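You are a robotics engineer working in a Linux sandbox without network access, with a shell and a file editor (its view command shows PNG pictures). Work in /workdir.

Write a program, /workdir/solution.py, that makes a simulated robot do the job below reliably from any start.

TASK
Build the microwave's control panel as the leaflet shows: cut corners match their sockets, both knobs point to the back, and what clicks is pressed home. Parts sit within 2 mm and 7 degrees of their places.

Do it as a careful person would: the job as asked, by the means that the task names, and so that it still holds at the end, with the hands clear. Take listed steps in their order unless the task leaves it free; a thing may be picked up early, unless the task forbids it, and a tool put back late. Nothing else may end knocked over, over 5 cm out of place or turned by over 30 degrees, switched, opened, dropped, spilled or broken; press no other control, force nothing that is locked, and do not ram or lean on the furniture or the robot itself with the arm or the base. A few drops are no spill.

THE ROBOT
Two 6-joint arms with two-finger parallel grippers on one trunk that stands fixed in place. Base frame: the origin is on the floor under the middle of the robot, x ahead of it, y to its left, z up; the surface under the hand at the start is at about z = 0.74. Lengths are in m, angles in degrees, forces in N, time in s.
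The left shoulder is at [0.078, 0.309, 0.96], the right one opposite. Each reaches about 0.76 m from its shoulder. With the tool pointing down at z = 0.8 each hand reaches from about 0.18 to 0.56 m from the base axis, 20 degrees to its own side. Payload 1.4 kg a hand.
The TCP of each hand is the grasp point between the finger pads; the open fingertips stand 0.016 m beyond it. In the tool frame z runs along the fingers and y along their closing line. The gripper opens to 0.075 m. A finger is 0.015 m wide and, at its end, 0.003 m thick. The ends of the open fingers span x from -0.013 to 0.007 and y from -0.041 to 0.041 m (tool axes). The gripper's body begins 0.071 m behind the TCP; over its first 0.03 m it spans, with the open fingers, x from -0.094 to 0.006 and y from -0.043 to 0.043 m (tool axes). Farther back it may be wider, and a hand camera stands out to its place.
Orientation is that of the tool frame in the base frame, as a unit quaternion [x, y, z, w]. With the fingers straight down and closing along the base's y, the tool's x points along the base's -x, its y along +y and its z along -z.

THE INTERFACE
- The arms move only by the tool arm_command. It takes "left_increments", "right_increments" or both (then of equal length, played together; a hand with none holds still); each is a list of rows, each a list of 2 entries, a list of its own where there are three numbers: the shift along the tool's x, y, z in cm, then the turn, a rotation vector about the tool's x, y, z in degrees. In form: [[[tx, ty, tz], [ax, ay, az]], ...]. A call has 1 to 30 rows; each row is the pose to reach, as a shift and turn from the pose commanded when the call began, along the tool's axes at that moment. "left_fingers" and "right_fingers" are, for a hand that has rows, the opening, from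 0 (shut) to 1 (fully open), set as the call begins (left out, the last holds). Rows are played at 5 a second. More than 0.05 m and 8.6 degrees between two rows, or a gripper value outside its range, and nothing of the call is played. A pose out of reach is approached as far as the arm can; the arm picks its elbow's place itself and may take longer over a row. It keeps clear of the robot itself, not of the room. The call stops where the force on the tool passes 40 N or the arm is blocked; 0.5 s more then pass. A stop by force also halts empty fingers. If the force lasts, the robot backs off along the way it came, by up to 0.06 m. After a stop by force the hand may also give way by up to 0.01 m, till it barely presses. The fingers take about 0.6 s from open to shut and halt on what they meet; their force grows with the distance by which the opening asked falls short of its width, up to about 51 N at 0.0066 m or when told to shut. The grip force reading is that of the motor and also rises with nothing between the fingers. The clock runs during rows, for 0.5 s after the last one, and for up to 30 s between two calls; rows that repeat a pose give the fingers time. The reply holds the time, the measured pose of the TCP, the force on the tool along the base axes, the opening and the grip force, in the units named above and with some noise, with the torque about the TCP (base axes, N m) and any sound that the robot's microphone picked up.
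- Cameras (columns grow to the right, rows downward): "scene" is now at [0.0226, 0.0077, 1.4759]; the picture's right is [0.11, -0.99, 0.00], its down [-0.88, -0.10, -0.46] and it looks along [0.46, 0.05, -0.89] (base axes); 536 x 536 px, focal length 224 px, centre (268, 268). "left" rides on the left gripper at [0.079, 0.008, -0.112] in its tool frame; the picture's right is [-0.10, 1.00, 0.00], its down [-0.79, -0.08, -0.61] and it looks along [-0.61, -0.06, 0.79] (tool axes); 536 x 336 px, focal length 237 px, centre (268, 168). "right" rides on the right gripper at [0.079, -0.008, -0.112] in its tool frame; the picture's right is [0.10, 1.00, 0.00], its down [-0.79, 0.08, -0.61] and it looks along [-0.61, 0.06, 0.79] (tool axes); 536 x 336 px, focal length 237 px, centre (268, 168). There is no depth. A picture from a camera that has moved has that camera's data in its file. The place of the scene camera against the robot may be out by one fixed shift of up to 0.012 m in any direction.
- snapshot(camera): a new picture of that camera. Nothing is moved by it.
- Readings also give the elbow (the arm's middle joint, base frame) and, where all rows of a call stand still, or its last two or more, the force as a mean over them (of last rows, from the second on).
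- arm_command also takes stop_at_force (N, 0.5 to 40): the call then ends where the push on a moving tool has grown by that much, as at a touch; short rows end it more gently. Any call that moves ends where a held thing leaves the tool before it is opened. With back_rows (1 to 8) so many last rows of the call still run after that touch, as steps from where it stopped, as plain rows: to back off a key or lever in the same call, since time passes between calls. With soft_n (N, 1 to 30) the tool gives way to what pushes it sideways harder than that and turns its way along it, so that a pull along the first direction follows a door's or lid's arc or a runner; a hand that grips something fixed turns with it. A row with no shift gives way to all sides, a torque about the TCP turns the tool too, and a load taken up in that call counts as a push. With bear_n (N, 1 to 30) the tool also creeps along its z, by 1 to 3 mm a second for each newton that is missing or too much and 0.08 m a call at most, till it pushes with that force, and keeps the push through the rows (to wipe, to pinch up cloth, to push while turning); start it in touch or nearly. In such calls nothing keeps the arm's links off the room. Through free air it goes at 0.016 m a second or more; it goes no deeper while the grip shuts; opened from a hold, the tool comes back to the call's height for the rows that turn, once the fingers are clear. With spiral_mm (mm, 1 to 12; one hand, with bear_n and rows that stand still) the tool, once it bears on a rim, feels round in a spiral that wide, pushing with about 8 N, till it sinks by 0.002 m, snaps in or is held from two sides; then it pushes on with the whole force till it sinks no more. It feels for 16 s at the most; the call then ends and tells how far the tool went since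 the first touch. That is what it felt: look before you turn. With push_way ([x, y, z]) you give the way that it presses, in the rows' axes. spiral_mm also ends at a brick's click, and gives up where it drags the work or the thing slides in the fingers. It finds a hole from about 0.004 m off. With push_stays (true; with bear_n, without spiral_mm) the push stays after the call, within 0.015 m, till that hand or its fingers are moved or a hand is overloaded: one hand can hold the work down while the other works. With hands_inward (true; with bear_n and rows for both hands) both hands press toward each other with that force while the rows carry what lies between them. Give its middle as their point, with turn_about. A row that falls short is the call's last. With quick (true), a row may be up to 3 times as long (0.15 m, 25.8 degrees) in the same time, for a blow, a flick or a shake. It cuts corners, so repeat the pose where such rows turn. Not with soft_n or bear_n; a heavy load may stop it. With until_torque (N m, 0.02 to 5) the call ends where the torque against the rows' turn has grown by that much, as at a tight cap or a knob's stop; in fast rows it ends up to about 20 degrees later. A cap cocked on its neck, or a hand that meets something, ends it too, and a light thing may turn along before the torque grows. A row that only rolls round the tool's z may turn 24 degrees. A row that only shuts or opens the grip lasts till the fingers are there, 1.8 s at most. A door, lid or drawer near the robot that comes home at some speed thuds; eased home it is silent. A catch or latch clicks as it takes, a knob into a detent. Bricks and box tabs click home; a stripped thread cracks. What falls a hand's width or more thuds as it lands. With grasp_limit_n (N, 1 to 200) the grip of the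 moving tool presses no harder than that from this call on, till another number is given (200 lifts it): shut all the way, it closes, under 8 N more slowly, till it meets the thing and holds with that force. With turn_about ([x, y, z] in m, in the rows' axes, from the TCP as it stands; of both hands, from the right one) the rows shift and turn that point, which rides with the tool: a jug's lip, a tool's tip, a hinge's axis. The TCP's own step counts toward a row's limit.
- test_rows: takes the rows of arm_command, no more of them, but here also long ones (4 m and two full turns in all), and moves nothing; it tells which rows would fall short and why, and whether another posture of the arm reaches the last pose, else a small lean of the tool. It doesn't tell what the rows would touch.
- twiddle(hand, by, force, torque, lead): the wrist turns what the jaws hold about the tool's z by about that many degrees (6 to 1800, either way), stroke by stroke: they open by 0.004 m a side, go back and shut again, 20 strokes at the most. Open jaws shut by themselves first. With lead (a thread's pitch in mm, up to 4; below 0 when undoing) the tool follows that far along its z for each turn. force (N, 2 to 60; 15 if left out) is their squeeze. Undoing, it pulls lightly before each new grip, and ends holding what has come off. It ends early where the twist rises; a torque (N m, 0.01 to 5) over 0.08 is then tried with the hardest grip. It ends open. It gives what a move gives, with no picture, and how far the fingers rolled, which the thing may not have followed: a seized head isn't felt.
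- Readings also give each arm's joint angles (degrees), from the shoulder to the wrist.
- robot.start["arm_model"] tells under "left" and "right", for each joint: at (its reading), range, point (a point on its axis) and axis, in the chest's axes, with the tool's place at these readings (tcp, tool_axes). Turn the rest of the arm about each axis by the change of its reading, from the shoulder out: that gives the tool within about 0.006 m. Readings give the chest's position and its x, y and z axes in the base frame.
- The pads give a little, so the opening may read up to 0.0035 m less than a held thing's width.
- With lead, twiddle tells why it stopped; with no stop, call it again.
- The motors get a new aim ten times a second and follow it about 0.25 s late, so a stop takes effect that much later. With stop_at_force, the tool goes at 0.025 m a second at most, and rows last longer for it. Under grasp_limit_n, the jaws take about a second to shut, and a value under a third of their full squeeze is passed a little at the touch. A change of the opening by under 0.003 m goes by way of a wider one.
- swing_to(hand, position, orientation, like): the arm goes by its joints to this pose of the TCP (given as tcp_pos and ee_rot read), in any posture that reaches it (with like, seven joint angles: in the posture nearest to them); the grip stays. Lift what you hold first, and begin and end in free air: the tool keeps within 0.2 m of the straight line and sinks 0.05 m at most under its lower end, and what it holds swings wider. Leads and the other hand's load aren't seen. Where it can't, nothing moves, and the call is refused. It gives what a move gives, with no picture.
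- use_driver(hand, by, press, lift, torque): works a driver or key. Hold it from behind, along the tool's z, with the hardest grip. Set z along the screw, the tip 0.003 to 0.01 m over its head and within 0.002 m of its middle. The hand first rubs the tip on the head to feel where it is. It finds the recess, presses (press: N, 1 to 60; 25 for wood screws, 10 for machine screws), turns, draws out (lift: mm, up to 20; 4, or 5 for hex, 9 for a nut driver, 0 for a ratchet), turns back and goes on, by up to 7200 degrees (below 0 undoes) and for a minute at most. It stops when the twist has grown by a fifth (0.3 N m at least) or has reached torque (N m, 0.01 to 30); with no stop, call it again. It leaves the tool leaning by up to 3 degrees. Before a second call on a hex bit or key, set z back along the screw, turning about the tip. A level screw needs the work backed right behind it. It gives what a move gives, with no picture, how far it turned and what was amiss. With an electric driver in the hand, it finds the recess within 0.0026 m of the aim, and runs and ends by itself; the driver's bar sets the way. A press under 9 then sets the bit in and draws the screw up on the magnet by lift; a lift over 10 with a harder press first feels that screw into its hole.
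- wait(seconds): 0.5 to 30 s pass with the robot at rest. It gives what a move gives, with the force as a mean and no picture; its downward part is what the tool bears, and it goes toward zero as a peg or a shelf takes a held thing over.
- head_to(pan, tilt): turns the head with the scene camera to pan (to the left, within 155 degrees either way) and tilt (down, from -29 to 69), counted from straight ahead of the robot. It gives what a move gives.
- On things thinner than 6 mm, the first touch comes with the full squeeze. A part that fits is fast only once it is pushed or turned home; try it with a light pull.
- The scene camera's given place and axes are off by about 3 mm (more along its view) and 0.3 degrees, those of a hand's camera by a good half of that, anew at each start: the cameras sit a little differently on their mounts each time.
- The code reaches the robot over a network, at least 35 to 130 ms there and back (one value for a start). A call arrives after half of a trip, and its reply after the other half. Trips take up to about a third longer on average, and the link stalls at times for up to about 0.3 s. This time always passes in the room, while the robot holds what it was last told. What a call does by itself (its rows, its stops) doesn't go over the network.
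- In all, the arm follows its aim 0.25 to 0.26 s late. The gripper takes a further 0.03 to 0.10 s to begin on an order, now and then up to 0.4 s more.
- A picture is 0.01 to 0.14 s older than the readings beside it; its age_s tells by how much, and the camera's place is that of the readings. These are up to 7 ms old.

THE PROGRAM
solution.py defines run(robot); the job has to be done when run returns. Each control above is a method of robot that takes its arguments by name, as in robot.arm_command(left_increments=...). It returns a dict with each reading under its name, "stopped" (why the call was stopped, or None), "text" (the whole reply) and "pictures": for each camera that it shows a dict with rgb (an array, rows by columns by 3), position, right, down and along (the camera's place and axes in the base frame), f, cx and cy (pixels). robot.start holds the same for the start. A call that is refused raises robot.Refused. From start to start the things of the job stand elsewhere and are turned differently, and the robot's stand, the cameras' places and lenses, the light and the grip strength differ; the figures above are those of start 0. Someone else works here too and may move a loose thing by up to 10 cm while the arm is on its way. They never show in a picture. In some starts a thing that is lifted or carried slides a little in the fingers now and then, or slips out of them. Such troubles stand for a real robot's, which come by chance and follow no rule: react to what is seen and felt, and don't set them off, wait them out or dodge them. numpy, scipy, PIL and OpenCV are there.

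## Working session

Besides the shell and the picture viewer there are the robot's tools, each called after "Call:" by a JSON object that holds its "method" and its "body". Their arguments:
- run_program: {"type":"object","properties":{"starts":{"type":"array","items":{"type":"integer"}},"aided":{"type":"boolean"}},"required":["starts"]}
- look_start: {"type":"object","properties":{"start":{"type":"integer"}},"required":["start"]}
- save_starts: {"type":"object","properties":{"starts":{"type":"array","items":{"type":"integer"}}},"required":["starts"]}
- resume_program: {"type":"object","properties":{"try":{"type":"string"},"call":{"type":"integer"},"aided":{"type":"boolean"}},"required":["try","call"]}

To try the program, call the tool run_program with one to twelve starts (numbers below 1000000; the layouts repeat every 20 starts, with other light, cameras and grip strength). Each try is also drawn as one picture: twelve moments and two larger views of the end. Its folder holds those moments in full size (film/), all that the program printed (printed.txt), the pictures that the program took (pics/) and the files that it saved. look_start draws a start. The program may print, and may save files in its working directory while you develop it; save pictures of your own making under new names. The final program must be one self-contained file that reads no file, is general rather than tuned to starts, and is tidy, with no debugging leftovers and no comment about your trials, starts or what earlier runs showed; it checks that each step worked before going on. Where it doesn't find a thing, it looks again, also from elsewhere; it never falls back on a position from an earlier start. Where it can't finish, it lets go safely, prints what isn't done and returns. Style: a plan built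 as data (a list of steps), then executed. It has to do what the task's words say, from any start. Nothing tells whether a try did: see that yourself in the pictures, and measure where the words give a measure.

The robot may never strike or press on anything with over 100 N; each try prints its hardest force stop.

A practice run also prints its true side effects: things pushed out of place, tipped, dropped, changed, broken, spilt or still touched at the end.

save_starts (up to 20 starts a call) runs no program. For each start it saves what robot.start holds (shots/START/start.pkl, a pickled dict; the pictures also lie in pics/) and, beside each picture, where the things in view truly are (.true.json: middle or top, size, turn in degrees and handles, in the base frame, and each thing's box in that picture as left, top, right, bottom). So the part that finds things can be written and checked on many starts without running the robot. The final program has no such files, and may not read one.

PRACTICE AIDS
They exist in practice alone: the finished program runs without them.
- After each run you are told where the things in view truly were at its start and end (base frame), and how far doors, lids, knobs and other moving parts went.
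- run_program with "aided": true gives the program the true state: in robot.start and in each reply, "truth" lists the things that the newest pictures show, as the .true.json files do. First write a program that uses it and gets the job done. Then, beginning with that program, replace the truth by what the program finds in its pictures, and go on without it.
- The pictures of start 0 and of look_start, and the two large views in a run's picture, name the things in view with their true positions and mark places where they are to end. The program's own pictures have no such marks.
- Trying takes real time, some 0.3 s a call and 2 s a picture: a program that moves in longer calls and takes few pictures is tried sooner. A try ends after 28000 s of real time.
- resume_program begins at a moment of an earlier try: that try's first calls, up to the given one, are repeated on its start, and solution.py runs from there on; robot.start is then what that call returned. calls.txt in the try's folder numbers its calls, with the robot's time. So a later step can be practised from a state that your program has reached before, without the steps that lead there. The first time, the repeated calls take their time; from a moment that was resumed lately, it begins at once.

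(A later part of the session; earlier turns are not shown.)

```bash
cd /workdir && cat src/g_*.py src/h_*.py src/i_*.py
```

```text
# ---------------------------------------------------------------- finding things in pictures

WORK_AREA = np.array([[175.0, -640.0], [815.0, 640.0]])


class Colours:
    """Sorts the pixels that show the free table, or something on it, by how they differ from the table around them."""

    def __init__(self, view, hidden):
        self.view = view
        grid = np.stack(np.meshgrid(*(np.arange(n, dtype='f4') for n in view.size)), -1)
        ground = view.ground(grid, 15.0)[..., :2]
        self.open = ((ground > WORK_AREA[0]) & (ground < WORK_AREA[1])).all(-1) & ~view.cover(view.blockers + hidden, 3)
        soft = cv2.GaussianBlur(view.tone, (0, 0), 0.7)
        bluish = self.open & (soft[..., 1] < np.percentile(soft[self.open][:, 1] if self.open.any() else 0, 30) + 0.1)
        usual = np.median(soft[bluish], 0) if bluish.any() else tone(RGB[0])
        plain = (self.open & (np.abs(soft - usual) < [0.6, 0.12, 0.06]).all(-1)).astype('f4')[..., None]
        table = ((cv2.blur(soft * plain, (61, 61)) + 0.03 * usual) / (cv2.blur(plain, (61, 61))[..., None] + 0.03))
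        light, warm, green = np.moveaxis(soft - table, -1, 0)
        neutral = (warm < 0.4) & (np.abs(green) < 0.3)
        classes = dict(red=green < -0.25, green=green > 0.42, warm=(warm > 0.62) & (green > -0.25), blue=warm < -0.25,
                       zinc=(warm > 0.36) & (warm < 0.68) & (np.abs(green) < 0.2), white=neutral & (warm > 0.1) & (light > 0.03),
                       dark=neutral & (light < -0.1) & ((warm > 0.11) | (light < -0.75)))
        self.classes = {name: mask & self.open for name, mask in classes.items()}
        self.filled = self.open & (np.any(list(classes.values()), 0) | (warm > 0.12))

    def blobs(self, colour):
        """The pixels of each patch of that colour, with its holes filled."""
        mask = cv2.morphologyEx(self.classes[colour].astype('u1'), cv2.MORPH_OPEN, np.ones((2, 2), 'u1'), anchor=(0, 0))
        mask = cv2.morphologyEx(mask, cv2.MORPH_CLOSE, np.ones((3, 3), 'u1'))
        for contour in cv2.findContours(mask, cv2.RETR_EXTERNAL, cv2.CHAIN_APPROX_SIMPLE)[0]:
            if cv2.contourArea(contour) > 14:
                patch = cv2.drawContours(np.zeros_like(mask), [contour], 0, 1, cv2.FILLED)
                yield np.argwhere(patch)[:, ::-1].astype(float)

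    def agreement(self, kind, pose, blob=None):
        """The share of the part's outline that is in the open, and how well that share is filled by the blob alone."""
        outline = self.view.cover([(kind.shape, inv(self.view.pose) @ pose)])
        uv = self.view.pixel(apply(pose, kind.shape.corners))
        seen = outline & self.open
        shown = seen.sum() / max(1, outline.sum()) * self.view.inside(uv, 0).mean()
        if not seen.any():
            return 0.0, 0.0
        inner = cv2.erode(seen.astype('u1'), np.ones((3, 3), 'u1')) > 0
        match = self.filled[inner if inner.any() else seen].mean()
        if blob is not None:
            match *= outline[blob[:, 1].astype(int), blob[:, 0].astype(int)].mean()
        return shown, match


def best_placings(colours, kind, poses, shifts):
    """For each pose, its shift along the table at which the picture changes colour most as the part's edges would make it."""
    view, found = colours.view, []
    scale = np.array([0.7, 1.2, 1.2], 'f4')
    blur = max(0.8, 1.0 * view.focus / np.linalg.norm(poses[0][:3, 3] - view.pose[:3, 3]))
    soft = cv2.GaussianBlur(np.dstack([view.tone, colours.open.astype('f4')]), (0, 0), blur * 0.7)
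    for pose in poses:
        edges = Edges(view, kind.shape, inv(view.pose) @ pose, margin=-400)
        chosen = np.flatnonzero(edges.painted)
        chosen = chosen[::len(chosen) // 130 + 1]
        if len(chosen) < 8:
            continue
        paints, normal = edges.paints[:, chosen], edges.normal[chosen]
        way = unit((tone(RGB)[paints[1]] - tone(RGB)[paints[0]]) * scale) * scale
        uv = view.project(edges.P[chosen] + (shifts @ view.pose[:3, :3])[:, None])
        after, before = sample(soft, uv + blur * normal), sample(soft, uv - blur * normal)
        step = np.tanh(((after - before)[..., :3] * way).sum(2) / 0.25)
        score = np.where(view.inside(uv) & (np.minimum(after, before)[..., 3] > 0.9), step - 0.15, 0).mean(1)
        found.append((score.max(), frame(shifts[score.argmax()]) @ pose))
    return [pose for _, pose in sorted(found, key=lambda entry: -entry[0])]


def refit(view, kind, pose, blockers=(), reaches=(3, 2)):
    """Fits a part that stands level, near that pose and at its height."""
    fit = fit_edges(view, kind.shape, inv(view.pose) @ pose, knowledge(4, 4, 0.4, 0.2, 0.2, 8), blockers, reaches)
    fit.pose = view.pose @ fit.pose
    return fit


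def match(colours, kind, blob, height=0.0):
    """The best reading of a blob as a part of that kind standing at that height, or None."""
    view = colours.view
    points = view.ground(blob, height + 0.6 * min(kind.size[2], 22))
    middle = np.r_[points[:, :2].mean(0), height]
    outline = view.cover([(kind.shape, inv(view.pose) @ frame(middle))]).sum()
    if not (0.05 if kind is FASCIA else 0.22) < len(blob) / max(outline, 1) < (4 if kind in (FASCIA, FUSE) else 2.3):
        return None
    along, across, yaws = np.arange(-7.5, 8, 1.5), np.arange(-7.5, 8, 1.5), np.arange(0, kind.period, 12 if kind.period > 30 else 30)
    axis = 0.0
    if kind is FASCIA:
        values, vectors = np.linalg.eigh(np.cov(points[:, :2].T))
        if values[1] < 15 ** 2:
            return None
        axis = np.degrees(np.arctan2(*vectors[::-1, 1]))
        (x, y), sides, angle = cv2.minAreaRect(points[:, :2].astype('f4'))
        axis = angle + 90 * round(wrap(axis - angle, 180) / 90)
        spare = max(15, 175 - max(sides) / 2)
        middle, along, across = np.array([x, y, height]), np.arange(-spare, spare, 3), np.arange(-15, 16, 2.5)
        yaws = np.add.outer([0, 180], [-3, -1.5, 0, 1.5, 3]).ravel() + axis
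    shifts = apply(frame(yaw=axis), [(x, y, 0) for x in along for y in across])
    best = None
    for pose in best_placings(colours, kind, frame(middle, yaw=yaws), shifts)[:3]:
        fit = refit(view, kind, pose)
        shown, agreement = colours.agreement(kind, fit.pose, blob)
        score = fit.support * agreement * min(1, shown / (0.45 if kind is FASCIA else 0.8))
        if best is None or score > best.score:
            best = Thing(kind, fit.pose, score, np.linalg.norm(fit.pose[:3, 3] - view.pose[:3, 3]))
    return best


class Bench:
    """What is known of the table: the arms' calibration, the board's place and the parts."""

    def __init__(self, robot):
        self.robot = robot
        self.arms = [Arm(robot, side) for side in ('left', 'right')]
        self.board, self.board_sigmas, self.covariance = None, (30, 30, 5), None
        self.things = []
        self.rng = np.random.default_rng(0)

    def loose(self):
        return [thing for thing in self.things if not thing.fitted and all(arm.held is not thing for arm in self.arms)]

    def place_of(self, thing):
        return next((arm.pose @ arm.in_hand for arm in self.arms if arm.held is thing), thing.pose)

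    def in_the_way(self, view, things):
        return [(thing.kind.shape, inv(view.pose) @ self.place_of(thing)) for thing in things]

    def look(self, arm, anchor=True, learn=True):
        """A picture from that arm's camera, posed by the board where it shows and else by the arm's readings."""
        picture = self.robot.snapshot(camera=arm.side)
        trace_truth(picture)  #D
        hand = inv(arm.mount)
        view = View(picture['pictures'][arm.side], arm.pose @ arm.mount, [(fingers(arm.opening), hand), (palm(arm.opening), hand)])
        if self.board is None:
            self.board = self.spot_board(view)
        view.anchored = anchor and self.board is not None and self.anchor(arm, view, learn)
        view.to_arm = arm.pose @ arm.mount @ inv(view.pose)
        if not any(other.sightings for other in self.arms):
            self.board = None
        trace_view(self, arm, view)  #D
        return view

    def find_mount(self, arm):
        """Corrects the camera's given place on the hand by where it sees the fingers."""
        picture = self.robot.snapshot(camera=arm.side)['pictures'][arm.side]
        DBG['calls'] += 1  #D
        hand, shape = inv(arm.given_mount), fingers(arm.opening, 1.5)
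        view = View(picture, arm.pose @ arm.given_mount, [(palm(arm.opening), hand)])
        prior = carry_over(hand).T @ knowledge(1.5, 1.5, 3, 0.2, 0.2, 0.2) @ carry_over(hand)
        near = search_edges(view, shape, hand, np.linalg.inv(prior), self.rng)
        fit = fit_edges(view, shape, near, prior, reaches=(5, 3, 2.5), expected=hand, by_paint=True)
        note('mount', arm.side, gap(arm.given_mount, inv(fit.pose)), fit.support)  #D
        if fit.support > 0.55:
            arm.given_mount = inv(fit.pose)
        return fit.support > 0.55

    @staticmethod
    def spot_board(view):
        """A first guess at the board's place, from a green patch of its size."""
        green = cv2.morphologyEx((view.tone[..., 2] > 0.3).astype('u1'), cv2.MORPH_CLOSE, np.ones((7, 7), 'u1'))
        for contour in sorted(cv2.findContours(green, cv2.RETR_EXTERNAL, cv2.CHAIN_APPROX_NONE)[0], key=cv2.contourArea)[:-4:-1]:
            (x, y), sides, angle = cv2.minAreaRect(view.ground(contour[:, 0], BOARD_TOP)[:, :2].astype('f4'))
            if 260 < max(sides) < 400 and 35 < min(sides) < 110:
                return frame([x, y, BOARD_TOP], yaw=wrap(angle + 90 * (sides[1] > sides[0]) + 90, 180) - 90)
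        return None

    def doubt(self, arm):
        """The covariance of a nudge of the arm's camera, as its calibration has it."""
        first = len(ERROR_SIGMAS) * self.arms.index(arm)
        own = slice(first, first + len(ERROR_SIGMAS))
        spread = np.diag(ERROR_SIGMAS ** 2) if self.covariance is None else self.covariance[own, own]
        J = gap(arm.pose @ arm.mount, arm.camera_for(arm.q, arm.aim, arm.errors + 1e-3 * np.eye(len(ERROR_SIGMAS)))) / 1e-3
        return 2 * J.T @ spread @ J + np.diag([1, 1, 1, 0.25, 0.25, 0.25]) ** 2

    def anchor(self, arm, view, learn):
        T = inv(view.pose) @ self.board
        blockers = self.in_the_way(view, [thing for thing in self.things if apart(self.place_of(thing), self.board) < 260])
        edges = Edges(view, BOARD, T, view.blockers + blockers)
        if len(edges.uv) < 100 or np.median(edges.P[:, 2]) > 400:
            return False
        across = carry_over(inv(T))
        spread = across @ self.doubt(arm) @ across.T
        if not any(other.sightings for other in self.arms):
            spread = np.diag([12, 12, 15, 4, 4, 3]) ** 2
        elif not arm.sightings:
            spread += np.diag([15, 15, 0, 0, 0, 3]) ** 2
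        vague = np.median((edges.J @ spread * edges.J).sum(1)) > 2.5 ** 2
        for attempt in range(5 if vague else 2):
            near = search_edges(view, BOARD, T, spread * (1 if vague else 4), self.rng, blockers) if vague or attempt else T
            fit = fit_edges(view, BOARD, near, np.linalg.inv(spread), blockers, (4, 3, 2.5) if vague else (4, 2.5), T, True)
            if fit.support > 0.55:
                break
        else:
            note('no anchor', arm.side, fit.support, fit.count)  #D
            return False
        note('anchor', arm.side, len(arm.sightings), attempt, fit.support, fit.count, gap(arm.pose, self.board @ inv(fit.pose) @ inv(arm.mount)))  #D
        if learn and (not arm.sightings or np.abs(arm.q - arm.sightings[-1][0]).max() > 6):
            across = carry_over(fit.pose)
            spread = across @ np.linalg.inv(fit.information + 1e-3 * np.eye(6)) @ across.T + np.diag([0.3, 0.3, 0.3, 0.1, 0.1, 0.1]) ** 2
            arm.sightings.append((arm.q, arm.aim, inv(fit.pose), np.linalg.inv(np.linalg.cholesky(spread))))
            del arm.sightings[12:-30]
            self.board, self.covariance = calibrate(self.arms, self.board, self.board_sigmas, 4 if len(arm.sightings) < 6 else 1)
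        view.pose = self.board @ inv(fit.pose)
        return True

    def colours(self, view):
        busy = [thing for thing in self.things if thing not in self.loose()]
        T = inv(view.pose) @ self.board
        return Colours(view, [(BOARD, T), (BOLT_TABS, T)] + self.in_the_way(view, busy))

    def survey(self, view, anew=None):
        """Brings the list of loose things up to date. What lies about the pose `anew` is looked at afresh."""
        colours = self.colours(view)
        eye = view.pose[:3, 3]
        for thing in self.loose():
            if np.linalg.norm(thing.pose[:3, 3] - eye) < 1.3 * max(thing.distance, 300):
                shown, filled = colours.agreement(thing.kind, thing.pose)
                if shown > (0.3 if thing.kind is FASCIA else 0.7) and filled < (0.6 if thing.kind is FASCIA else 0.2):
                    note('gone', thing.kind.name, thing.pose[:2, 3])  #D
                    self.things.remove(thing)
        known, found = self.loose(), []
        for colour in colours.classes:
            for blob in colours.blobs(colour):
                spot = frame(view.ground(blob.mean(0), 10.0))
                distance = np.linalg.norm(spot[:3, 3] - eye)
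                there = [thing for thing in known if covers(thing, spot, 8)]
                wanted = anew is not None and (apart(spot, anew) < 45 or any(apart(thing.pose, anew) < 10 for thing in there))
                if distance > 560 or not wanted and any(thing.score > 0.5 and thing.distance < 1.35 * distance for thing in there):
                    continue
                readings = [match(colours, kind, blob) for kind in KINDS if kind.colour == colour]
                best = max(filter(None, readings), key=lambda thing: thing.score, default=None)
                if best is not None and best.score > 0.42:
                    note('  saw', best.kind.name, best.pose[:2, 3], yaw_of(best.pose), best.distance, [r.score for r in readings if r])  #D
                    found.append(best)
        found.sort(key=lambda thing: -thing.score * thing.kind.size[:2].prod() ** 0.2)
        kept = []
        for thing in found:
            if not any(clash(thing, other) for other in kept) and self.enter(thing, anew):
                kept.append(thing)
                if thing.kind is BLOCK:
                    kept += self.find_fuse(view, thing)
        return colours

    def enter(self, new, anew):
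        """Takes a sighting into the list, unless a better one stands in its place."""
        rivals = [thing for thing in self.loose() if clash(thing, new)]
        fresh = anew is not None and any(apart(thing.pose, anew) < 10 for thing in rivals)
        if any(worth(thing) * (0.6 if fresh else 1) > worth(new) for thing in rivals):
            return False
        self.things = [thing for thing in self.things if thing not in rivals] + [new]
        return True

    def find_fuse(self, view, block):
        fit = refit(view, FUSE, level(block.pose, block.pose[2, 3] + GROOVE))
        note('  fuse', fit.support, gap(block.pose, fit.pose))  #D
        self.things = [thing for thing in self.things if thing.fitted or thing.kind is not FUSE or apart(thing.pose, block.pose) > 30
                       or thing not in self.loose()]
        if fit.support < 0.45 or any(thing.kind is FUSE and thing not in self.loose() for thing in self.things):
            return []
        self.things.append(Thing(FUSE, fit.pose, block.score, block.distance))
        return self.things[-1:]


def worth(thing):
    return thing.score * thing.kind.size[:2].prod() ** 0.15 / max(thing.distance, 200) ** 0.7


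def covers(thing, spot, margin):
    return (np.abs((inv(thing.pose) @ spot)[:2, 3]) < thing.kind.size[:2] / 2 + margin).all()


def clash(a, b):
    if {a.kind, b.kind} == {FUSE, BLOCK} and abs(a.pose[2, 3] - b.pose[2, 3]) > GROOVE / 2:
        return False
    return covers(a, b.pose, b.kind.size[:2].min() / 2 - 3) and covers(b, a.pose, a.kind.size[:2].max() / 2)\
        or covers(b, a.pose, a.kind.size[:2].min() / 2 - 3) and covers(a, b.pose, b.kind.size[:2].max() / 2)


# ---------------------------------------------------------------- planning moves

CELL, GRID_CORNER, GRID_SIZE = 1.0, np.array([0.0, -800.0]), (900, 1600)
TRUNK = Shape([prism(span(-200, 150, -420, 420), 0, 170, 'black')], 0)


class Terrain:
    """The height of what stands on the table, each thing widened by a margin."""

    def __init__(self, board, placed, margin=4.0):
        self.heights = np.zeros(GRID_SIZE, 'f4')
        solids = [apply(T, np.vstack(solid[:2])) for shape, T in [(TRUNK, np.eye(4)), *placed] + ([] if board is None else
                  [(BOARD, board), (CLIPS, board), (BOLT_TABS, board)]) for solid in shape.solids]
        for corners in sorted(solids, key=lambda corners: corners[:, 2].max()):
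            outline = (corners[:, None, :2] + disc(2 * margin, corners=8)).reshape(-1, 2)
            cells = np.round((outline - GRID_CORNER)[:, ::-1] / CELL * 8).astype('i4')
            cv2.fillConvexPoly(self.heights, cv2.convexHull(cells), float(corners[:, 2].max()), shift=3)

    def under(self, points):
        cells = np.round((points[..., :2] - GRID_CORNER) / CELL).astype(int).clip(0, np.array(GRID_SIZE) - 1)
        return self.heights[cells[..., 0], cells[..., 1]]

    def clearance(self, T, points):
        """How far the points of a body at these poses stay above the things, or above the bare table."""
        world = apply(T, points)
        return (world[..., 2] - self.under(world)).min(-1)


def lattice(*axes):
    return np.stack(np.meshgrid(*axes), -1).reshape(-1, 3).astype(float)


HAND_POINTS = np.vstack([lattice([74, 86, 98], [-20, 0, 20], [-106, -134]), lattice([10, 30, 50], [-8, 8], [-108]),
                         lattice([-100, -70, -40, -15, 8], [-46, -23, 0, 23, 46], [-64]), lattice([-75, -12], [-30, 30], [-150, -220])])
FINGER_POINTS = np.array([(x, y, z) for z, back, front, thick in ((16, -7, 5, 3.3), (8, -12, 5.5, 4.3), (0, -17, 6, 5.3), (-14, -26, 7, 7),
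                          (-26, -41, 7, 12), (-38, -56, 7, 17), (-52, -73, 7, 22))
                          for x in (back, (back + front) / 2, front) for y in (0, thick)], float)
PAD = np.array([(x, 0, z) for z in range(16, 0, -1) for x in np.linspace(-7 - 0.62 * (16 - z), 4.6, 12)])


def finger_points(opening):
    half = FINGER_POINTS + [0, opening / 2, 0]
    return np.vstack([half, half * [1, -1, 1]])


def hand_points(opening):
    return np.vstack([HAND_POINTS, finger_points(opening)])


def foot_points(kind):
    width, depth = kind.size[:2]
    return lattice(np.linspace(-width / 2, width / 2, int(width / 11) + 2), np.linspace(-depth / 2, depth / 2, int(depth / 11) + 2), [0])


def travel(arm, goal, terrain, opening=None, headroom=22.0):
    """Goes to a pose by the joints, raised wherever the hand or its load would come near something."""
    if arm.leeway(goal) < -4:
        raise Trouble(f'the {arm.side} arm does not reach there')
    ends = np.array([arm.joints, arm.joints_at(goal)])
    count = int(np.abs(ends[1] - ends[0]).max() / 1.0) + 2
    path = np.linspace(*ends, count)
    points = hand_points(arm.opening) if opening is None else np.vstack([hand_points(arm.opening), hand_points(opening)])
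    if arm.held is not None:
        points = np.vstack([points, apply(arm.in_hand, foot_points(arm.held.kind))])
    points = (points[:, None] + [(0, 0, 0), (7, 7, 0), (-7, -7, 0), (7, -7, 0), (-7, 7, 0)]).reshape(-1, 3)
    poses = arm.pose_at(path)
    along = np.r_[0, np.cumsum(np.linalg.norm(np.diff(apply(poses, points[::20]), axis=0), axis=2).max(1))]
    wanted = np.minimum(headroom, 4 + 0.5 * np.minimum(along, along[-1] - along))
    lift = np.zeros(count)
    for _ in range(3):
        lift += np.maximum(0, wanted - terrain.clearance(arm.pose_at(lifted(path, lift)), points))
        lift = (lift - 0.4 * np.maximum(0, np.abs(along - along[:, None]) - 25)).max(1).clip(0, 160)
    path = np.vstack([lifted(path, lift), ends[1]])
    if not arm.allows(path[np.linspace(0, count, 9).astype(int)[1:]]):
        raise Trouble(f'the {arm.side} arm has no clear way there')
    arm.follow(path, opening)


def lifted(joints, height):
    """The joint angles with the hand raised by about that height from the shoulder, keeping its direction."""
    reach = UPPER_ARM * np.sin(np.radians(joints[:, 1])) + FOREARM * np.sin(np.radians(joints[:, 1] + joints[:, 2] - FOREARM_BEND))
    angle = np.degrees(height / np.maximum(reach, 150))
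    joints = joints + np.outer(angle, [0, -1, 0, 1, 0, 0])
    joints[:, 3] = np.minimum(joints[:, 3], JOINT_HIGH[3] - 5)
    return joints


# ---------------------------------------------------------------- choosing grips and places to change grip

PITCHES = (-20, -6, 8, 16, 23, 30, 37, 43, 48, 53)
SPOTS = lattice(np.arange(250, 680, 40), np.arange(-440, 441, 40), [0])
HOP = 1.0


def grasp(kind, grip, pitch):
    """The tool pose, in the part's frame, with the pads about the grip's point and the fingertips at their height."""
    R = pointing(grip[2], pitch)
    pad = PAD @ R.T
    lowest = pad[:, 2].min()
    middle = pad[pad[:, 2] < lowest + 6].mean(0)
    return frame([grip[0] - middle[0], grip[1] - middle[1], kind.tip - lowest], R)


def strain(arm, T, opening, terrain):
    """What it costs to have the hand at these poses; infinite where it is out of reach or would touch something."""
    cost = np.full(len(T), np.inf)
    index = np.flatnonzero(arm.leeway(T) > 3)
    T = T[index]
    leeway = np.minimum(arm.leeway(T), arm.leeway(raised(T, 30)) + 3)
    body = terrain.clearance(T, HAND_POINTS)
    pitch = np.degrees(np.arcsin(-T[:, 2, 0]))
    cramped = np.maximum(0, 230 - apart(T @ frame(-WRIST_TO_TCP), arm.root)) / 100
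    clear = (leeway > 3) & (body > 3) & (terrain.clearance(T, finger_points(opening)) > 0)
    cost[index[clear]] = (((pitch - 19) / 42) ** 2 + np.maximum(0, 1 - leeway / 18) + np.maximum(0, 1 - body / 20) + cramped)[clear]
    return cost


@dataclass(eq=False)
class Hold:
    """A way to hold a part: the arm, the tool's pose in the part's frame, the width gripped and the cost of going on from there."""
    arm: Arm
    tool: np.ndarray
    width: float
    onward: float = np.inf


class Routes:
    """The cheapest ways to bring a part to one of its seats, setting it down on the table to change grip where that helps."""

    def __init__(self, bench, kind, seats, others):
        self.kind, self.seats = kind, seats
        self.table, self.sockets, self.room = (Terrain(bench.board, others, margin) for margin in (3.0, 0.5, 16.0))
        self.holds = [Hold(arm, grasp(kind, grip, pitch), grip[3]) for arm in bench.arms for grip in kind.grips for pitch in PITCHES]
        for hold in self.holds:
            hold.onward = self.seating(hold).min()
        self.spots, self.from_spot = np.zeros((0, 4, 4)), np.zeros(0)

    def seating(self, hold):
        return 1.5 * strain(hold.arm, self.seats @ hold.tool, hold.width + 2.5, self.sockets)

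    def staging(self, hold, table):
        return strain(hold.arm, self.spots @ hold.tool, min(hold.width + 18, FULL_OPENING), table)

    def free(self, spots, room):
        feet = apply(spots, foot_points(self.kind))
        return ((room.under(feet) == 0) & (feet[..., 0] > 215) & (feet[..., 0] < 710) & (np.abs(feet[..., 1]) < 520)).all(1)

    def widen(self):
        """Adds the ways that lead over the table."""
        if len(self.spots) or self.kind is FUSE:
            return
        spots = frame(SPOTS[:, None], yaw=np.arange(0, self.kind.period, 30)).reshape(-1, 4, 4)
        self.spots = spots[self.free(spots, self.room)]
        costs = np.array([self.staging(hold, self.table) for hold in self.holds])
        onward = np.array([hold.onward for hold in self.holds])
        for _ in range(4):
            self.from_spot = (costs + onward[:, None]).min(0) + HOP
            onward = np.minimum(onward, (costs + self.from_spot).min(1, initial=np.inf))
        for hold, cost in zip(self.holds, onward):
            hold.onward = cost

    def picks(self, pose, table=None):
        """Ways to take the part up, the best first: cost, hold and opening. Fingers set askew turn the part as they shut."""
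        found = []
        skews = np.array([0.0] if self.kind in (FUSE, FASCIA) or len(self.kind.grips) > 6 else [0, -10, 10, -20, 20, -32, 32])
        for hold in self.holds:
            for room, price in ((20, 0), (14, 0.3), (9, 0.8)) if np.isfinite(hold.onward) else ():
                openings = np.minimum(hold.width + room + 0.3 * np.abs(skews), FULL_OPENING)
                for skew, opening in zip(skews, openings):
                    tool = frame(yaw=skew) @ hold.tool
                    if hold.arm.leeway(pose @ tool) > 3:
                        cost = strain(hold.arm, (pose @ tool)[None], opening, table or self.table)[0] + price + (abs(skew) / 9) ** 1.3
                        found.append((cost + hold.onward, Hold(hold.arm, tool, hold.width), opening))
        found = sorted((entry for entry in found if np.isfinite(entry[0])), key=lambda entry: entry[0])
        if not len(self.spots) and self.kind is not FUSE and (not found or found[0][0] > HOP + 0.3):
            self.widen()
            return self.picks(pose, table) if len(self.spots) else found
        return found

    def puts(self, hold, origin, seat=True, now=None):
        """Where to take the held part, the best first: cost, pose and whether that is a seat. `now` stands for today's table."""
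        found = [(cost, pose, True) for cost, pose in zip(self.seating(hold), self.seats) if seat and np.isfinite(cost)]
        if not found or min(entry[0] for entry in found) > HOP + 0.6:
            self.widen()
        if len(self.spots):
            now = now or self
            costs = self.staging(hold, now.table) + self.from_spot + apart(self.spots, origin) / 1500
            costs[~self.free(self.spots, now.room)] = np.inf
            found += [(costs[i], self.spots[i], False) for i in np.argsort(costs)[:12] if np.isfinite(costs[i])]
        return sorted(found, key=lambda entry: entry[0])
```

```bash
cd /workdir && cat src/j_*.py dev/dbg.py dev/x_seat.py dev/mont.py dev/plansim.py
```

```text
# ---------------------------------------------------------------- looking about

CALIBRATION_VIEWS = ((0, -10, 15, 230, 33), (30, -45, 10, 200, 30), (60, 25, 22, 190, 40), (80, 0, 0, 200, 22), (10, -15, 38, 180, 58),
                     (-10, -85, 22, 180, 45), (70, 0, 5, 290, 42), (90, 50, 20, 170, 42))
SURVEY_VIEWS = ((0, 10, 85, 80, 0, 0), (55, 5, 95, 70, 0, 0), (30, 25, 75, 65, 0, 0), (0, 30, 70, 60, 0, 0), (-30, 15, 85, 70, 0, 0),
                (-55, 0, 100, 75, 0, 0), (-50, 0, 100, 75, 0, -60))


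def placed(things):
    return [(thing.kind.shape, thing.pose) for thing in things]


def terrain_of(bench, without=None):
    held = [arm.held for arm in bench.arms]
    return Terrain(bench.board, placed(thing for thing in bench.things if thing is not without and thing not in held))


def park(bench, arm):
    home = np.array([48 * arm.outward, 0, 100, 65, 0, 0.0])
    if np.abs(arm.joints - home).max() > 6:
        travel(arm, arm.pose_at(home), terrain_of(bench), headroom=50)


def make_way(bench, arm):
    for other in bench.arms:
        if other is not arm:
            park(bench, other)


def viewpoint(arm, target, heading, pitch, distance, lean):
    """The tool pose whose camera sees the target from that distance, on a line that leans so far from the vertical."""
    R = pointing(heading, pitch)
    eye = target + distance * (turn(2, heading) @ turn(1, -lean))[:, 2]
    return frame(eye - R @ arm.mount[:3, 3], R)


def take_bearings(bench):
    """Finds the board and calibrates both arms on it."""
    for arm in bench.arms:
        bench.find_mount(arm)
        park(bench, arm)
    for arm in bench.arms:
        s = arm.outward
        for y, heading in ((30, -10), (-60, -25), (120, 0)):
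            if bench.board is None:
                travel(arm, viewpoint(arm, np.array([520, s * y, 0]), s * heading, 15, 290, 32), terrain_of(bench))
                bench.look(arm)
        for y, heading, pitch, distance, lean in CALIBRATION_VIEWS:
            target = apply(bench.board, [-s * y, 0, 0])
            for more in range(0, 30, 5):
                T = viewpoint(arm, target, s * heading, pitch + more, distance, min(lean + more, 60))
                if arm.leeway(T) > 8:
                    travel(arm, T, terrain_of(bench), headroom=70)
                    bench.look(arm)
                    break
        park(bench, arm)
    bench.board_sigmas = (0.01, 0.01, 0.001)


def look_around(bench):
    for arm in bench.arms:
        make_way(bench, arm)
        for joints in SURVEY_VIEWS:
            travel(arm, arm.pose_at(np.array(joints) * [arm.outward, 1, 1, 1, -arm.outward, -arm.outward]), terrain_of(bench), headroom=70)
            bench.survey(bench.look(arm))


# ---------------------------------------------------------------- taking up and setting down

HOVER = 45.0


def spread(*sigmas):
    return np.diag(np.array(sigmas, float) ** 2)


def along_sight(eye, pose, sigma):
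    """The covariance of a shift of the pose along the line of sight."""
    ray = np.r_[unit(apply(inv(pose), eye)), 0, 0, 0]
    return sigma ** 2 * np.outer(ray, ray)


def refine(view, camera, kind, pose, doubt, blockers=(), reaches=(4, 2.5)):
    """Updates a part's pose and its covariance from a picture taken at that camera pose. Also gives the fit's support."""
    T = inv(camera) @ pose
    size_bias = along_sight(camera[:3, 3], pose, 0.4 * T[2, 3] ** 2 / (view.focus * kind.size[:2].mean()))
    prior = np.linalg.inv(doubt)
    fit = fit_edges(view, kind.shape, T, prior, blockers, reaches, bias=size_bias + spread(0.05, 0.05, 0.05, 0.3, 0.3, 0.1))
    return camera @ fit.pose, np.linalg.inv(prior + fit.information), fit.support


def nearest_turn(kind, pose, like):
    """The same placing of a symmetric part, turned to be closest to another."""
    angle = yaw_of(like) - yaw_of(pose)
    return pose @ frame(yaw=angle - wrap(angle, kind.period))


def reachable(arm, T, height):
    path = np.vstack([np.linspace(arm.joints, arm.joints_at(raised(T, height + 60)), 5)[1:], arm.joints_at(raised(T, np.array([height, 0])))])
    return arm.allows(path)


def pick(bench, thing, choices):
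    """Takes a part up in the first of these ways that the robot allows, and returns the hold as it turned out."""
    kind = thing.kind
    for cost, hold, opening in choices[:12]:
        if reachable(hold.arm, thing.pose @ hold.tool, HOVER):
            break
    else:
        raise Trouble(f'no hand can take the {kind.name}')
    arm = hold.arm
    note('PICK', kind.name, thing.pose[:2, 3], yaw_of(thing.pose), arm.side, 'cost', cost, 'width', hold.width, 'opening', opening, 'pitch', np.degrees(np.arcsin(-hold.tool[2, 0])), 'heading', yaw_of(thing.pose @ hold.tool) - 180)  #D
    make_way(bench, arm)
    travel(arm, raised(thing.pose @ hold.tool, HOVER), terrain_of(bench), opening)
    view = bench.look(arm)
    bench.survey(view, thing.pose)
    seen = min((other for other in bench.loose() if other.kind is kind), key=lambda other: apart(other.pose, thing.pose), default=thing)
    pose = nearest_turn(kind, seen.pose, thing.pose)
    if seen is thing:
        if thing in bench.things:
            bench.things.remove(thing)
        raise Trouble(f'the {kind.name} is not where it was')
    if apart(pose, thing.pose) > 15 or abs(wrap(yaw_of(pose) - yaw_of(thing.pose))) > 12:
        raise Trouble(f'the {kind.name} has moved')
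    seen.pose = pose
    doubt = along_sight(view.pose[:3, 3], pose, 1.2 if view.anchored else 4) + spread(0.5, 0.5, 0.3, 0.6, 0.6, 2)
    pose = view.to_arm @ pose
    blockers = [other for other in bench.things if other is not seen and apart(other.pose, pose) < 120]

    def follow_up(motion):
        view = bench.look(arm, anchor=False)
        new, new_doubt, support = refine(view, view.pose, kind, pose, doubt + motion, bench.in_the_way(view, blockers))
        note('  track', gap(pose, new), support, 'z', new[2, 3], 'sd', np.sqrt(np.diag(new_doubt)), 'tool', gap(new @ hold.tool, arm.pose))  #D
        if support < 0.4:
            raise Trouble(f'lost sight of the {kind.name}')
        return new, new_doubt

    arm.glide(raised(level(pose, pose[2, 3]) @ hold.tool, 14))
    pose, doubt = follow_up(spread(0.5, 0.5, 0.3, 0.1, 0.1, 0.3))
    for _ in range(3):
        arm.settle(level(pose, pose[2, 3]) @ hold.tool, 1.8, 1.1)
        pose, doubt = follow_up(spread(0.4, 0.4, 0.25, 0.1, 0.1, 0.3))
        miss = arm.pose[:3, 3] - (pose @ hold.tool)[:3, 3]
        if np.hypot(*miss[:2]) < 2.5 and abs(miss[2]) < 1.5:
            break
    arm.grip(0)
    note('  gripped', arm.opening, arm.reply[f'{arm.side}_grasp_force'])  #D
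    if arm.opening < min(hold.width, *kind.size[:2]) - 5:
        raise Trouble(f'the fingers missed the {kind.name}')
    pose = squeezed(kind, pose, arm.pose)
    pose, doubt = follow_up(spread(1.5, 1.5, 0.2, 0.5, 0.5, 5))
    arm.held, arm.in_hand, arm.hand_doubt = seen, inv(arm.pose) @ pose, doubt
    arm.glide(raised(arm.pose, 28))
    check_hold(bench, arm, bench.look(arm, anchor=False))
    return Hold(arm, inv(arm.in_hand), hold.width)


def squeezed(kind, pose, tool):
    """Where shutting fingers leave a part: midway between them and, unless it is round, square to them."""
    if kind is not FASCIA:
        pose = frame(-tool[:3, 1] * apply(inv(tool), pose[:3, 3] + [0, 0, kind.tip])[1] * [1, 1, 0]) @ pose
    return pose if len(kind.grips) > 6 else pose @ frame(yaw=wrap(yaw_of(tool @ frame(yaw=90)) - yaw_of(pose), 90))


def check_hold(bench, arm, view):
    """Measures anew how the part sits in the hand."""
    kind = arm.held.kind
    if arm.opening < 3:
        raise Trouble(f'the {kind.name} slipped out')
    new, doubt, support = refine(view, arm.mount, kind, arm.in_hand, arm.hand_doubt + spread(0.25, 0.25, 0.25, 0.7, 0.7, 0.5))
    note('  in hand', gap(arm.in_hand, new), support, 'sd', np.sqrt(np.diag(doubt)), 'opening', arm.opening)  #D
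    if support < 0.35:
        raise Trouble(f'the {kind.name} has shifted in the fingers')
    arm.in_hand, arm.hand_doubt = new, doubt


def let_go(bench, arm, pose, opening):
    """Opens the fingers and rises straight up, leaving the part at that pose."""
    thing, arm.held = arm.held, None
    thing.pose = pose
    arm.grip(opening)
    arm.glide(raised(arm.pose, 35), learn=False)
    return thing


def put(bench, hold, spot):
    arm = hold.arm
    note('PUT', spot[:2, 3], yaw_of(spot))  #D
    travel(arm, raised(spot, 25) @ inv(arm.in_hand), terrain_of(bench))
    view = bench.look(arm)
    check_hold(bench, arm, view)
    arm.glide(view.to_arm @ raised(spot, -3) @ inv(arm.in_hand), learn=False)
    note('  down', gap(view.to_arm @ spot, arm.pose @ arm.in_hand))  #D
    let_go(bench, arm, level(inv(view.to_arm) @ arm.pose @ arm.in_hand), min(hold.width + 14, FULL_OPENING)).distance = 1000


import pickle, time, os
np.set_printoptions(precision=2, suppress=True, linewidth=220)
DBG = dict(calls=0, views=0, truth={}, t0=time.time(), last=[])
def fmt(a):
    if isinstance(a, (float, np.floating)): return f'{a:.2f}'
    if isinstance(a, (list, tuple)): return '[' + ' '.join(fmt(x) for x in a) + ']'
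    if isinstance(a, np.ndarray): return '[' + ' '.join(f'{x:.2f}' for x in a.ravel()) + ']'
    return str(a)
def note(*a):
    with open('log.txt', 'a') as f: f.write(f"c{DBG['calls']} v{DBG['views']} " + ' '.join(fmt(x) for x in a) + '\n')
def trace_call(arm, reply):
    DBG['calls'] += 1
    odd = [l for l in reply['text'].split('\n') if 'sound' in l.lower() or 'reach' in l or 'stopped' in l or 'click' in l]
    if odd: note('TEXT', odd)
def trace_truth(r):
    DBG['calls'] += 1
    DBG['last'] = r.get('truth') or []
    for t in DBG['last']: DBG['truth'][(t['name'], tuple(np.round(t['centre'][:2], 2)))] = t
def trace_view(bench, arm, view):
    DBG['views'] += 1
    ok, png = cv2.imencode('.png', view.rgb.astype('u1'))
    pickle.dump(dict(png=png, f=view.focus, pose=view.pose, side=arm.side, mount=arm.mount, opening=arm.opening, board=bench.board, truth=DBG['last'], anchored=view.anchored,
                     held=None if arm.held is None else (arm.held.kind.name, arm.in_hand), things=[(t.kind.name, bench.place_of(t), t.fitted) for t in bench.things]), open(f"v{DBG['views']:03d}.pkl", 'wb'))
def report(bench):
    for t in bench.things: note('THING', t.kind.name, t.pose[:3, 3], yaw_of(t.pose), t.score, t.distance)
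    pickle.dump(list(DBG['truth'].values()), open('truth.pk', 'wb'))
    print(len(bench.things), 'things; missing', [k.name for k in KINDS if sum(t.kind is k for t in bench.things) < 1 + (k is SWITCH)], 'cpu', round(time.process_time()), 'real', round(time.time() - DBG['t0']))
def state_of(bench):
    arms = [{k: v for k, v in a.__dict__.items() if k not in ('robot', 'reply', 'held')} for a in bench.arms]
    return dict(arms=arms, board=bench.board, board_sigmas=bench.board_sigmas, covariance=bench.covariance, things=[(t.kind.name, t.pose, t.score, t.distance, t.fitted) for t in bench.things],
                held=[None if a.held is None else bench.things.index(a.held) for a in bench.arms], calls=DBG['calls'], views=DBG['views'], extra=getattr(bench, 'extra', None))
def checkpoint(bench):
    pickle.dump(state_of(bench), open(f"ck{DBG['calls']:04d}.pk", 'wb')); note('CHECKPOINT')
def restore(bench, path):
    s = pickle.load(open(path, 'rb')); K = {k.name: k for k in KINDS}
    bench.board, bench.board_sigmas, bench.covariance = s['board'], s['board_sigmas'], s['covariance']
    bench.things = [Thing(K[n], *rest) for n, *rest in s['things']]
    for a, d, h in zip(bench.arms, s['arms'], s['held']): a.__dict__.update(d); a.held = None if h is None else bench.things[h]
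    DBG['calls'], DBG['views'] = s['calls'], s['views']
    return s

def resumed(robot, path):
    bench = object.__new__(Bench); bench.robot = robot; bench.rng = np.random.default_rng(0)
    bench.arms = [object.__new__(Arm) for _ in range(2)]
    for a in bench.arms: a.robot = robot; a.reply = robot.start
    restore(bench, '/workdir/runs/' + path)
    return bench
@dataclass
class Step:
    kind: Kind
    x: float
    foot: float
    entry: float


PLAN = [Step(BUZZER, 50, 0, RIM), Step(RELAY, -74, 0, RIM), Step(DISPLAY, -114, 0, RIM), Step(TIMER, 14, 0, RIM), Step(SELECTOR, -44, 0, RIM),
        Step(SWITCH, 74, 0, RIM), Step(SWITCH, 98, 0, RIM), Step(PLUNGER, 126, 0, RIM)]


def seat(bench, hold, step, goal):
    arm = hold.arm
    rise = step.entry - step.foot
    note('SEAT', yaw_of(goal), 'pitch', np.degrees(np.arcsin(-hold.tool[2, 0])), 'heading', yaw_of(goal @ hold.tool) - 180, 'leeway', arm.leeway(goal @ hold.tool))
    travel(arm, raised(goal, rise + 18) @ inv(arm.in_hand), terrain_of(bench))
    def measure(learn=False):
        view = bench.look(arm, learn=learn)
        check_hold(bench, arm, view)
        miss = gap(goal, view.pose @ inv(arm.mount) @ arm.in_hand)
        note('  MISS', view.anchored, miss)
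        return view, miss
    view, miss = measure(True)
    for height in (8, 3, 3, 3):
        arm.glide(view.to_arm @ raised(goal, rise + height) @ inv(arm.in_hand))
        view, miss = measure()
        if height == 3 and np.hypot(*miss[:2]) < 1.0: break
    checkpoint(bench)
    arm.glide(view.to_arm @ raised(goal, rise - 2) @ inv(arm.in_hand), learn=False)
    view, miss = measure()
    p = arm.pose
    way = (arm.pose[:3, :3].T @ -UP).tolist()
    text = arm.play([arm.aim] * 3, bear_n=14, spiral_mm=3, push_way=way)
    note('  spiral', arm.pose[:3, 3] - p[:3, 3], [l for l in text.split('\n') if not l.startswith(('left_', 'right_', 'chest', 'head'))], np.array(arm.reply[f'{arm.side}_ft_force']))
    p = arm.pose
    arm.rest()
    note('  rest', arm.pose[:3, 3] - p[:3, 3])
    view, miss = measure()
    thing = let_go(bench, arm, goal, hold.width + 3)
    thing.fitted = True
    view = bench.look(arm, learn=False)
    new, _, support = refine(view, view.pose, step.kind, goal, spread(1, 1, 2, 2, 2, 2), bench.in_the_way(view, [t for t in bench.things if t.fitted and t is not thing]))
    note('  AFTER', gap(goal, new), support)


def fit(bench, step):
    kind = step.kind
    seats = bench.board @ frame([step.x, 0, step.foot], yaw=np.arange(0, 360, kind.period))
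    for attempt in range(5):
        thing = max((t for t in bench.loose() if t.kind is kind), key=lambda t: t.score)
        routes = Routes(bench, kind, seats, placed(t for t in bench.things if t is not thing))
        hold = pick(bench, thing, routes.picks(thing.pose))
        for cost, pose, is_seat in routes.puts(hold, thing.pose):
            if reachable(hold.arm, pose @ hold.tool, 25):
                break
        if is_seat:
            return seat(bench, hold, step, pose)
        put(bench, hold, pose)


def run(robot):
    bench = resumed(robot, '009_start0/ck0070.pk')
    for arm in bench.arms: arm.friction = FRICTION.copy()
    bench.things = [t for t in bench.things if t.score > 0.42]
    for step in PLAN[:3]:
        fit(bench, step)
        checkpoint(bench)
import sys,pickle,cv2,numpy as np,glob
def mont(ims,cols,out='/tmp/z.png'):
    h=max(i.shape[0] for i in ims); w=max(i.shape[1] for i in ims)
    ims=[np.pad(i,((0,h-i.shape[0]),(0,w-i.shape[1]),(0,0))) for i in ims]
    while len(ims)%cols: ims.append(np.zeros_like(ims[0]))
    cv2.imwrite(out,np.vstack([np.hstack(ims[i:i+cols]) for i in range(0,len(ims),cols)]))
if __name__=='__main__':
    sc=float(sys.argv[1]); cols=int(sys.argv[2]); y0,y1,x0,x1=map(int,sys.argv[3].split(','))
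    ims=[]
    for f in sys.argv[4:]:
        im=(pickle.load(open(f,'rb'))['pic']['rgb'][:,:,::-1] if f.endswith('pkl') else cv2.imread(f))[y0:y1,x0:x1][::-1,::-1]
        im=cv2.resize(im,None,fx=sc,fy=sc,interpolation=cv2.INTER_CUBIC)
        cv2.putText(im,f.split('/')[-1][:-4],(3,14),0,0.5,(0,255,255),1); ims.append(im)
    mont(ims,cols)
import sys,pickle,json,glob,time
sys.path.insert(0,'/workdir')
from solution import *
class R: pass
NAMES={'power selector':SELECTOR,'clockwork timer':TIMER,'stop keycap':STOP_KEY,'start keycap':START_KEY,'door plunger':PLUNGER,'display module':DISPLAY,'relay':RELAY,'buzzer':BUZZER,'line fuse':FUSE,'microswitch':SWITCH,'fascia':FASCIA,'display bezel':BEZEL,'small knob':SMALL_KNOB,'large knob':LARGE_KNOB,'grooved block':BLOCK}
def layout(s):
    d={}
    for f in glob.glob(f'/workdir/shots/{s}/pics/*.true.json'):
        j=json.load(open(f))
        for t in (j if isinstance(j,list) else j.get('things',[])): d[(t['name'],round(t['centre'][0],2),round(t['centre'][1],2))]=t
    return list(d.values())
```

```bash
cd /workdir && ls runs runs/016_start0 start0 start0/pics pics shots/0 shots/0/pics; cat runs/016_start0/log.txt | cut -c1-260; cat runs/016_start0/printed.txt | tail -30 | cut -c1-1200
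```

```text
pics:

runs:
002_start1
003_start0
004_start0
005_start0
006_start13
006_start2
007_start18
007_start7
007_start9
008_start18
009_start0
009_start15
010_start0
011_start0
012_start0
013_start0
014_start0
015_start0
016_start0

runs/016_start0:
calls.txt
ck0103.pk
ck0111.pk
ck0137.pk
film
film.png
log.txt
pics
printed.txt
solution.py
v032.pkl
v033.pkl
v034.pkl
v035.pkl
v036.pkl
v037.pkl
v038.pkl
v039.pkl
v040.pkl
v041.pkl
v042.pkl
v043.pkl
v044.pkl
v045.pkl
v046.pkl
v047.pkl
v048.pkl
v049.pkl
v050.pkl
v051.pkl
v052.pkl
v053.pkl
v054.pkl
v055.pkl

shots/0:
pics
start.pkl

shots/0/pics:
000_left.json
000_left.png
000_left.true.json
000_right.json
000_right.png
000_right.true.json
000_scene.json
000_scene.png
000_scene.true.json

start0:
pics

start0/pics:
000_left.json
000_left.png
000_right.json
000_right.png
000_scene.json
000_scene.png
c71 v31 PICK buzzer [348.76 176.93] -2.59 right cost 0.02 width 16 opening 36.00 pitch 23.00 heading -272.59
c76 v32   saw display module [505.43 211.02] -107.87 259.58 [0.74]
c76 v32   saw microswitch [360.18 395.59] -1.04 369.15 [0.49 0.57]
c76 v32   saw buzzer [348.38 178.24] -1.13 186.98 [0.83 0.33]
c78 v33   track [-0.46 -0.04 -0.28 -0.58 0.02 0.07] 0.86 z -0.35 sd [0.16 1.66 1.42 0.55 0.53 1.98] tool [-1.68 0.39 -11.64 -0.21 -0.05 0.52]
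c78 v33   settle [-0.43 -2.62 11.47]
c79 v33   settle [-1.24 -1.90 -2.83]
c80 v33   settle [-0.20 -1.43 -2.82]
c81 v33   settle [0.66 0.17 2.44]
c82 v33   settle [0.67 -0.35 -1.14]
c84 v34   track [0.09 -0.64 0.95 -0.27 -0.05 0.20] 0.86 z 0.61 sd [0.15 1.33 0.99 0.51 0.48 1.95] tool [1.05 -0.44 2.12 0.14 -0.75 0.15]
c84 v34   settle [0.43 0.19 -2.27]
c85 v34   settle [-0.76 -0.72 -1.63]
c86 v34   settle [-0.88 -1.36 -1.81]
c87 v34   settle [-0.81 -1.80 -1.63]
c88 v34   settle [-0.70 0.09 -0.29]
c89 v35   track [0.11 0.22 0.61 -0.21 -0.09 -0.25] 0.86 z 1.21 sd [0.14 1.17 0.86 0.48 0.45 1.92] tool [0.94 0.74 0.71 -0.38 -1.17 -0.40]
c90 v35   gripped 13.90 50.90
c91 v36   track [0.13 -0.24 0.20 -0.21 0.05 -0.40] 0.85 z 1.42 sd [0.19 1.11 0.79 0.61 0.61 4.95] tool [1.20 -0.02 0.87 -0.50 -1.21 -0.80]
c93 v37   in hand [0.01 -0.16 0.11 -0.32 0.09 -0.25] 0.85 sd [0.18 1.02 0.73 0.75 0.77 4.66] opening 13.90
c94 v37 SEAT -91.18 pitch 24.53 heading -0.03 leeway 56.61
c97 v37 anchor right 10 0 0.79 1989 [-0.46 0.29 -0.70 -0.08 -0.38 -0.06]
c97 v38   in hand [-0.00 0.27 -0.17 -0.12 0.17 0.03] 0.82 sd [0.18 0.96 0.68 0.80 0.84 4.44] opening 13.90
c97 v38   MISS True [-2.57 1.28 26.24 0.53 0.72 -0.04]
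c99 v38 anchor right 11 0 0.79 1910 [-0.38 0.27 -0.47 0.08 -0.43 -0.06]
c99 v39   in hand [0.02 -0.10 -0.09 -0.45 0.03 0.24] 0.83 sd [0.18 0.91 0.65 0.82 0.89 4.23] opening 13.90
c99 v39   MISS True [-0.27 -0.25 13.10 -0.41 0.19 0.04]
c101 v39 anchor right 11 0 0.79 1873 [-0.50 -0.23 -0.40 0.22 -0.38 0.08]
c101 v40   in hand [-0.10 0.13 -0.04 -0.15 0.13 0.12] 0.83 sd [0.18 0.88 0.61 0.83 0.90 4.06] opening 13.90
c101 v40   MISS True [-0.43 0.94 7.98 -0.13 0.42 0.02]
c103 v40 anchor right 11 0 0.79 1867 [-0.11 0.04 -0.00 0.08 -0.28 -0.06]
c103 v41   in hand [0.08 0.11 -0.06 -0.05 -0.09 -0.13] 0.80 sd [0.17 0.85 0.59 0.84 0.90 3.92] opening 13.90
c103 v41   MISS True [0.33 0.17 7.38 -0.19 0.28 -0.11]
c103 v41 CHECKPOINT
c105 v41 anchor right 11 0 0.77 1817 [-0.57 -0.17 -0.27 0.13 -0.32 0.02]
c105 v42   in hand [0.05 -0.14 -0.04 -0.26 -0.21 -0.60] 0.83 sd [0.17 0.83 0.57 0.85 0.89 3.79] opening 13.90
c105 v42   MISS True [0.74 1.21 3.21 0.22 -0.15 -0.84]
c106 v42   spiral [1.29 -0.43 -5.53] [clock: 200.6 right joints allow a turn about the tool's z of: [90.0, -150.0] the right tool went since the first touch: [0.0, 0.0004, -0.0005]] [-5.80 -2.30 9.70]
c107 v42   rest [0.01 0.75 1.70]
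c108 v42 anchor right 11 0 0.75 1792 [-0.14 0.43 -0.30 -0.01 -0.18 0.01]
c108 v43   in hand [0.05 0.43 -0.03 -0.49 -0.18 0.10] 0.73 sd [0.19 0.81 0.56 0.85 0.92 3.70] opening 13.90
c108 v43   MISS True [-0.25 3.37 -0.49 1.99 -0.07 -0.74]
c111 v43 anchor right 11 0 0.79 1951 [0.61 0.82 -0.20 -0.03 -0.09 -0.06]
c111 v44   AFTER [-0.44 0.54 0.31 -2.15 0.30 0.31] 0.80
c111 v44 CHECKPOINT
c112 v44 PICK relay [375.27 96.08] -7.96 left cost 0.01 width 22 opening 42.00 pitch 16.00 heading -7.96
c117 v44 anchor left 11 0 0.79 1352 [-0.94 -0.09 0.39 0.02 -0.12 -0.01]
c117 v45   saw relay [376.52 92.41] -11.42 192.82 [0.30 0.85 0.17]
c117 v45   saw small knob [281.42 -21.19] -100.39 211.60 [0.30 0.42 0.12]
c119 v46   track [-0.25 -0.83 -0.86 0.20 -0.18 0.15] 0.87 z -1.03 sd [0.82 0.19 0.87 0.52 0.51 0.88] tool [0.83 0.54 -13.12 -0.06 1.08 -0.03]
c119 v46   settle [-4.32 1.28 12.37]
c120 v46   settle [-0.56 -0.15 -0.33]
c121 v47   track [0.40 0.55 -0.36 -0.04 0.05 0.07] 0.86 z -1.39 sd [0.78 0.18 0.77 0.48 0.45 0.70] tool [0.84 -0.73 -0.28 0.21 0.19 0.14]
c122 v47   gripped 21.10 50.60
c123 v48   track [0.56 0.20 -0.29 -0.03 0.37 0.34] 0.86 z -1.68 sd [0.76 0.26 0.72 0.65 0.54 1.33] tool [2.04 -0.07 0.09 0.36 0.05 0.25]
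c125 v49   in hand [0.19 -0.05 -0.21 0.15 0.74 -0.04] 0.86 sd [0.71 0.24 0.68 0.83 0.62 1.11] opening 21.10
c126 v49 SEAT -91.18 pitch 16.69 heading -91.36 leeway 25.07
c129 v49 anchor left 12 0 0.62 983 [-0.73 -0.09 -0.06 -0.31 0.50 -0.01]
c129 v50   in hand [-0.13 0.05 -0.27 -0.33 0.20 0.37] 0.86 sd [0.69 0.23 0.64 0.89 0.64 1.03] opening 21.10
c129 v50   MISS True [0.95 3.06 26.18 0.67 0.44 0.48]
c131 v50 anchor left 13 0 0.63 811 [-0.48 0.81 -0.12 -0.13 0.20 -0.20]
c131 v51   in hand [0.19 -0.11 0.07 -0.14 0.29 -0.18] 0.86 sd [0.67 0.23 0.62 0.93 0.65 1.02] opening 21.10
c131 v51   MISS True [-1.04 -0.73 10.67 -0.61 0.48 0.12]
c133 v51 anchor left 13 0 0.62 790 [-0.03 0.77 0.12 -0.06 0.12 -0.34]
c133 v52   in hand [0.14 0.04 -0.06 0.09 0.25 0.07] 0.87 sd [0.65 0.23 0.60 0.96 0.64 1.02] opening 21.10
c133 v52   MISS True [-1.96 -2.62 3.91 -0.53 0.60 -0.01]
c135 v52 anchor left 13 0 0.62 822 [0.14 0.25 0.07 -0.04 0.38 -0.16]
c135 v53   in hand [0.04 -0.02 -0.13 0.10 0.42 -0.15] 0.87 sd [0.64 0.23 0.58 0.97 0.64 1.03] opening 21.10
c135 v53   MISS True [1.79 3.17 10.18 0.80 0.28 -0.40]
c137 v53 anchor left 13 0 0.62 824 [-0.01 0.22 0.55 0.07 0.24 -0.26]
c137 v54   in hand [0.10 -0.12 -0.07 -0.07 0.25 -0.25] 0.86 sd [0.63 0.24 0.57 0.99 0.64 1.05] opening 21.10
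c137 v54   MISS True [1.03 -0.45 7.08 0.02 0.13 -0.45]
c137 v54 CHECKPOINT
c139 v54 anchor left 13 0 0.60 738 [-0.65 0.64 -0.32 -0.00 0.02 -0.13]
c139 v55   in hand [-0.13 -0.13 -0.16 -0.18 0.35 -0.37] 0.85 sd [0.62 0.24 0.56 0.99 0.64 1.06] opening 21.10
c139 v55   MISS True [0.17 -0.38 3.39 -0.31 0.26 -0.44]
c140 v55 TEXT [stopped in row 3 (left hand): it sank and bears again, or is held from two sides; the commanded pose is now the measured one]
Traceback (most recent call last):
  File "solution.py", line 1480, in run
    fit(bench, step)
    ~~~^^^^^^^^^^^^^
  File "solution.py", line 1471, in fit
    return seat(bench, hold, step, pose)
  File "solution.py", line 1447, in seat
    text = arm.play([arm.aim] * 3, bear_n=14, spiral_mm=3, push_way=way)
  File "solution.py", line 584, in play
    raise Trouble(f"the {self.side} arm was stopped: {reply['stopped'] or 'out of reach'}")
<run_path>.Trouble: the left arm was stopped: stopped in row 3 (left hand): it sank and bears again, or is held from two sides; the commanded pose is now the measured one
```

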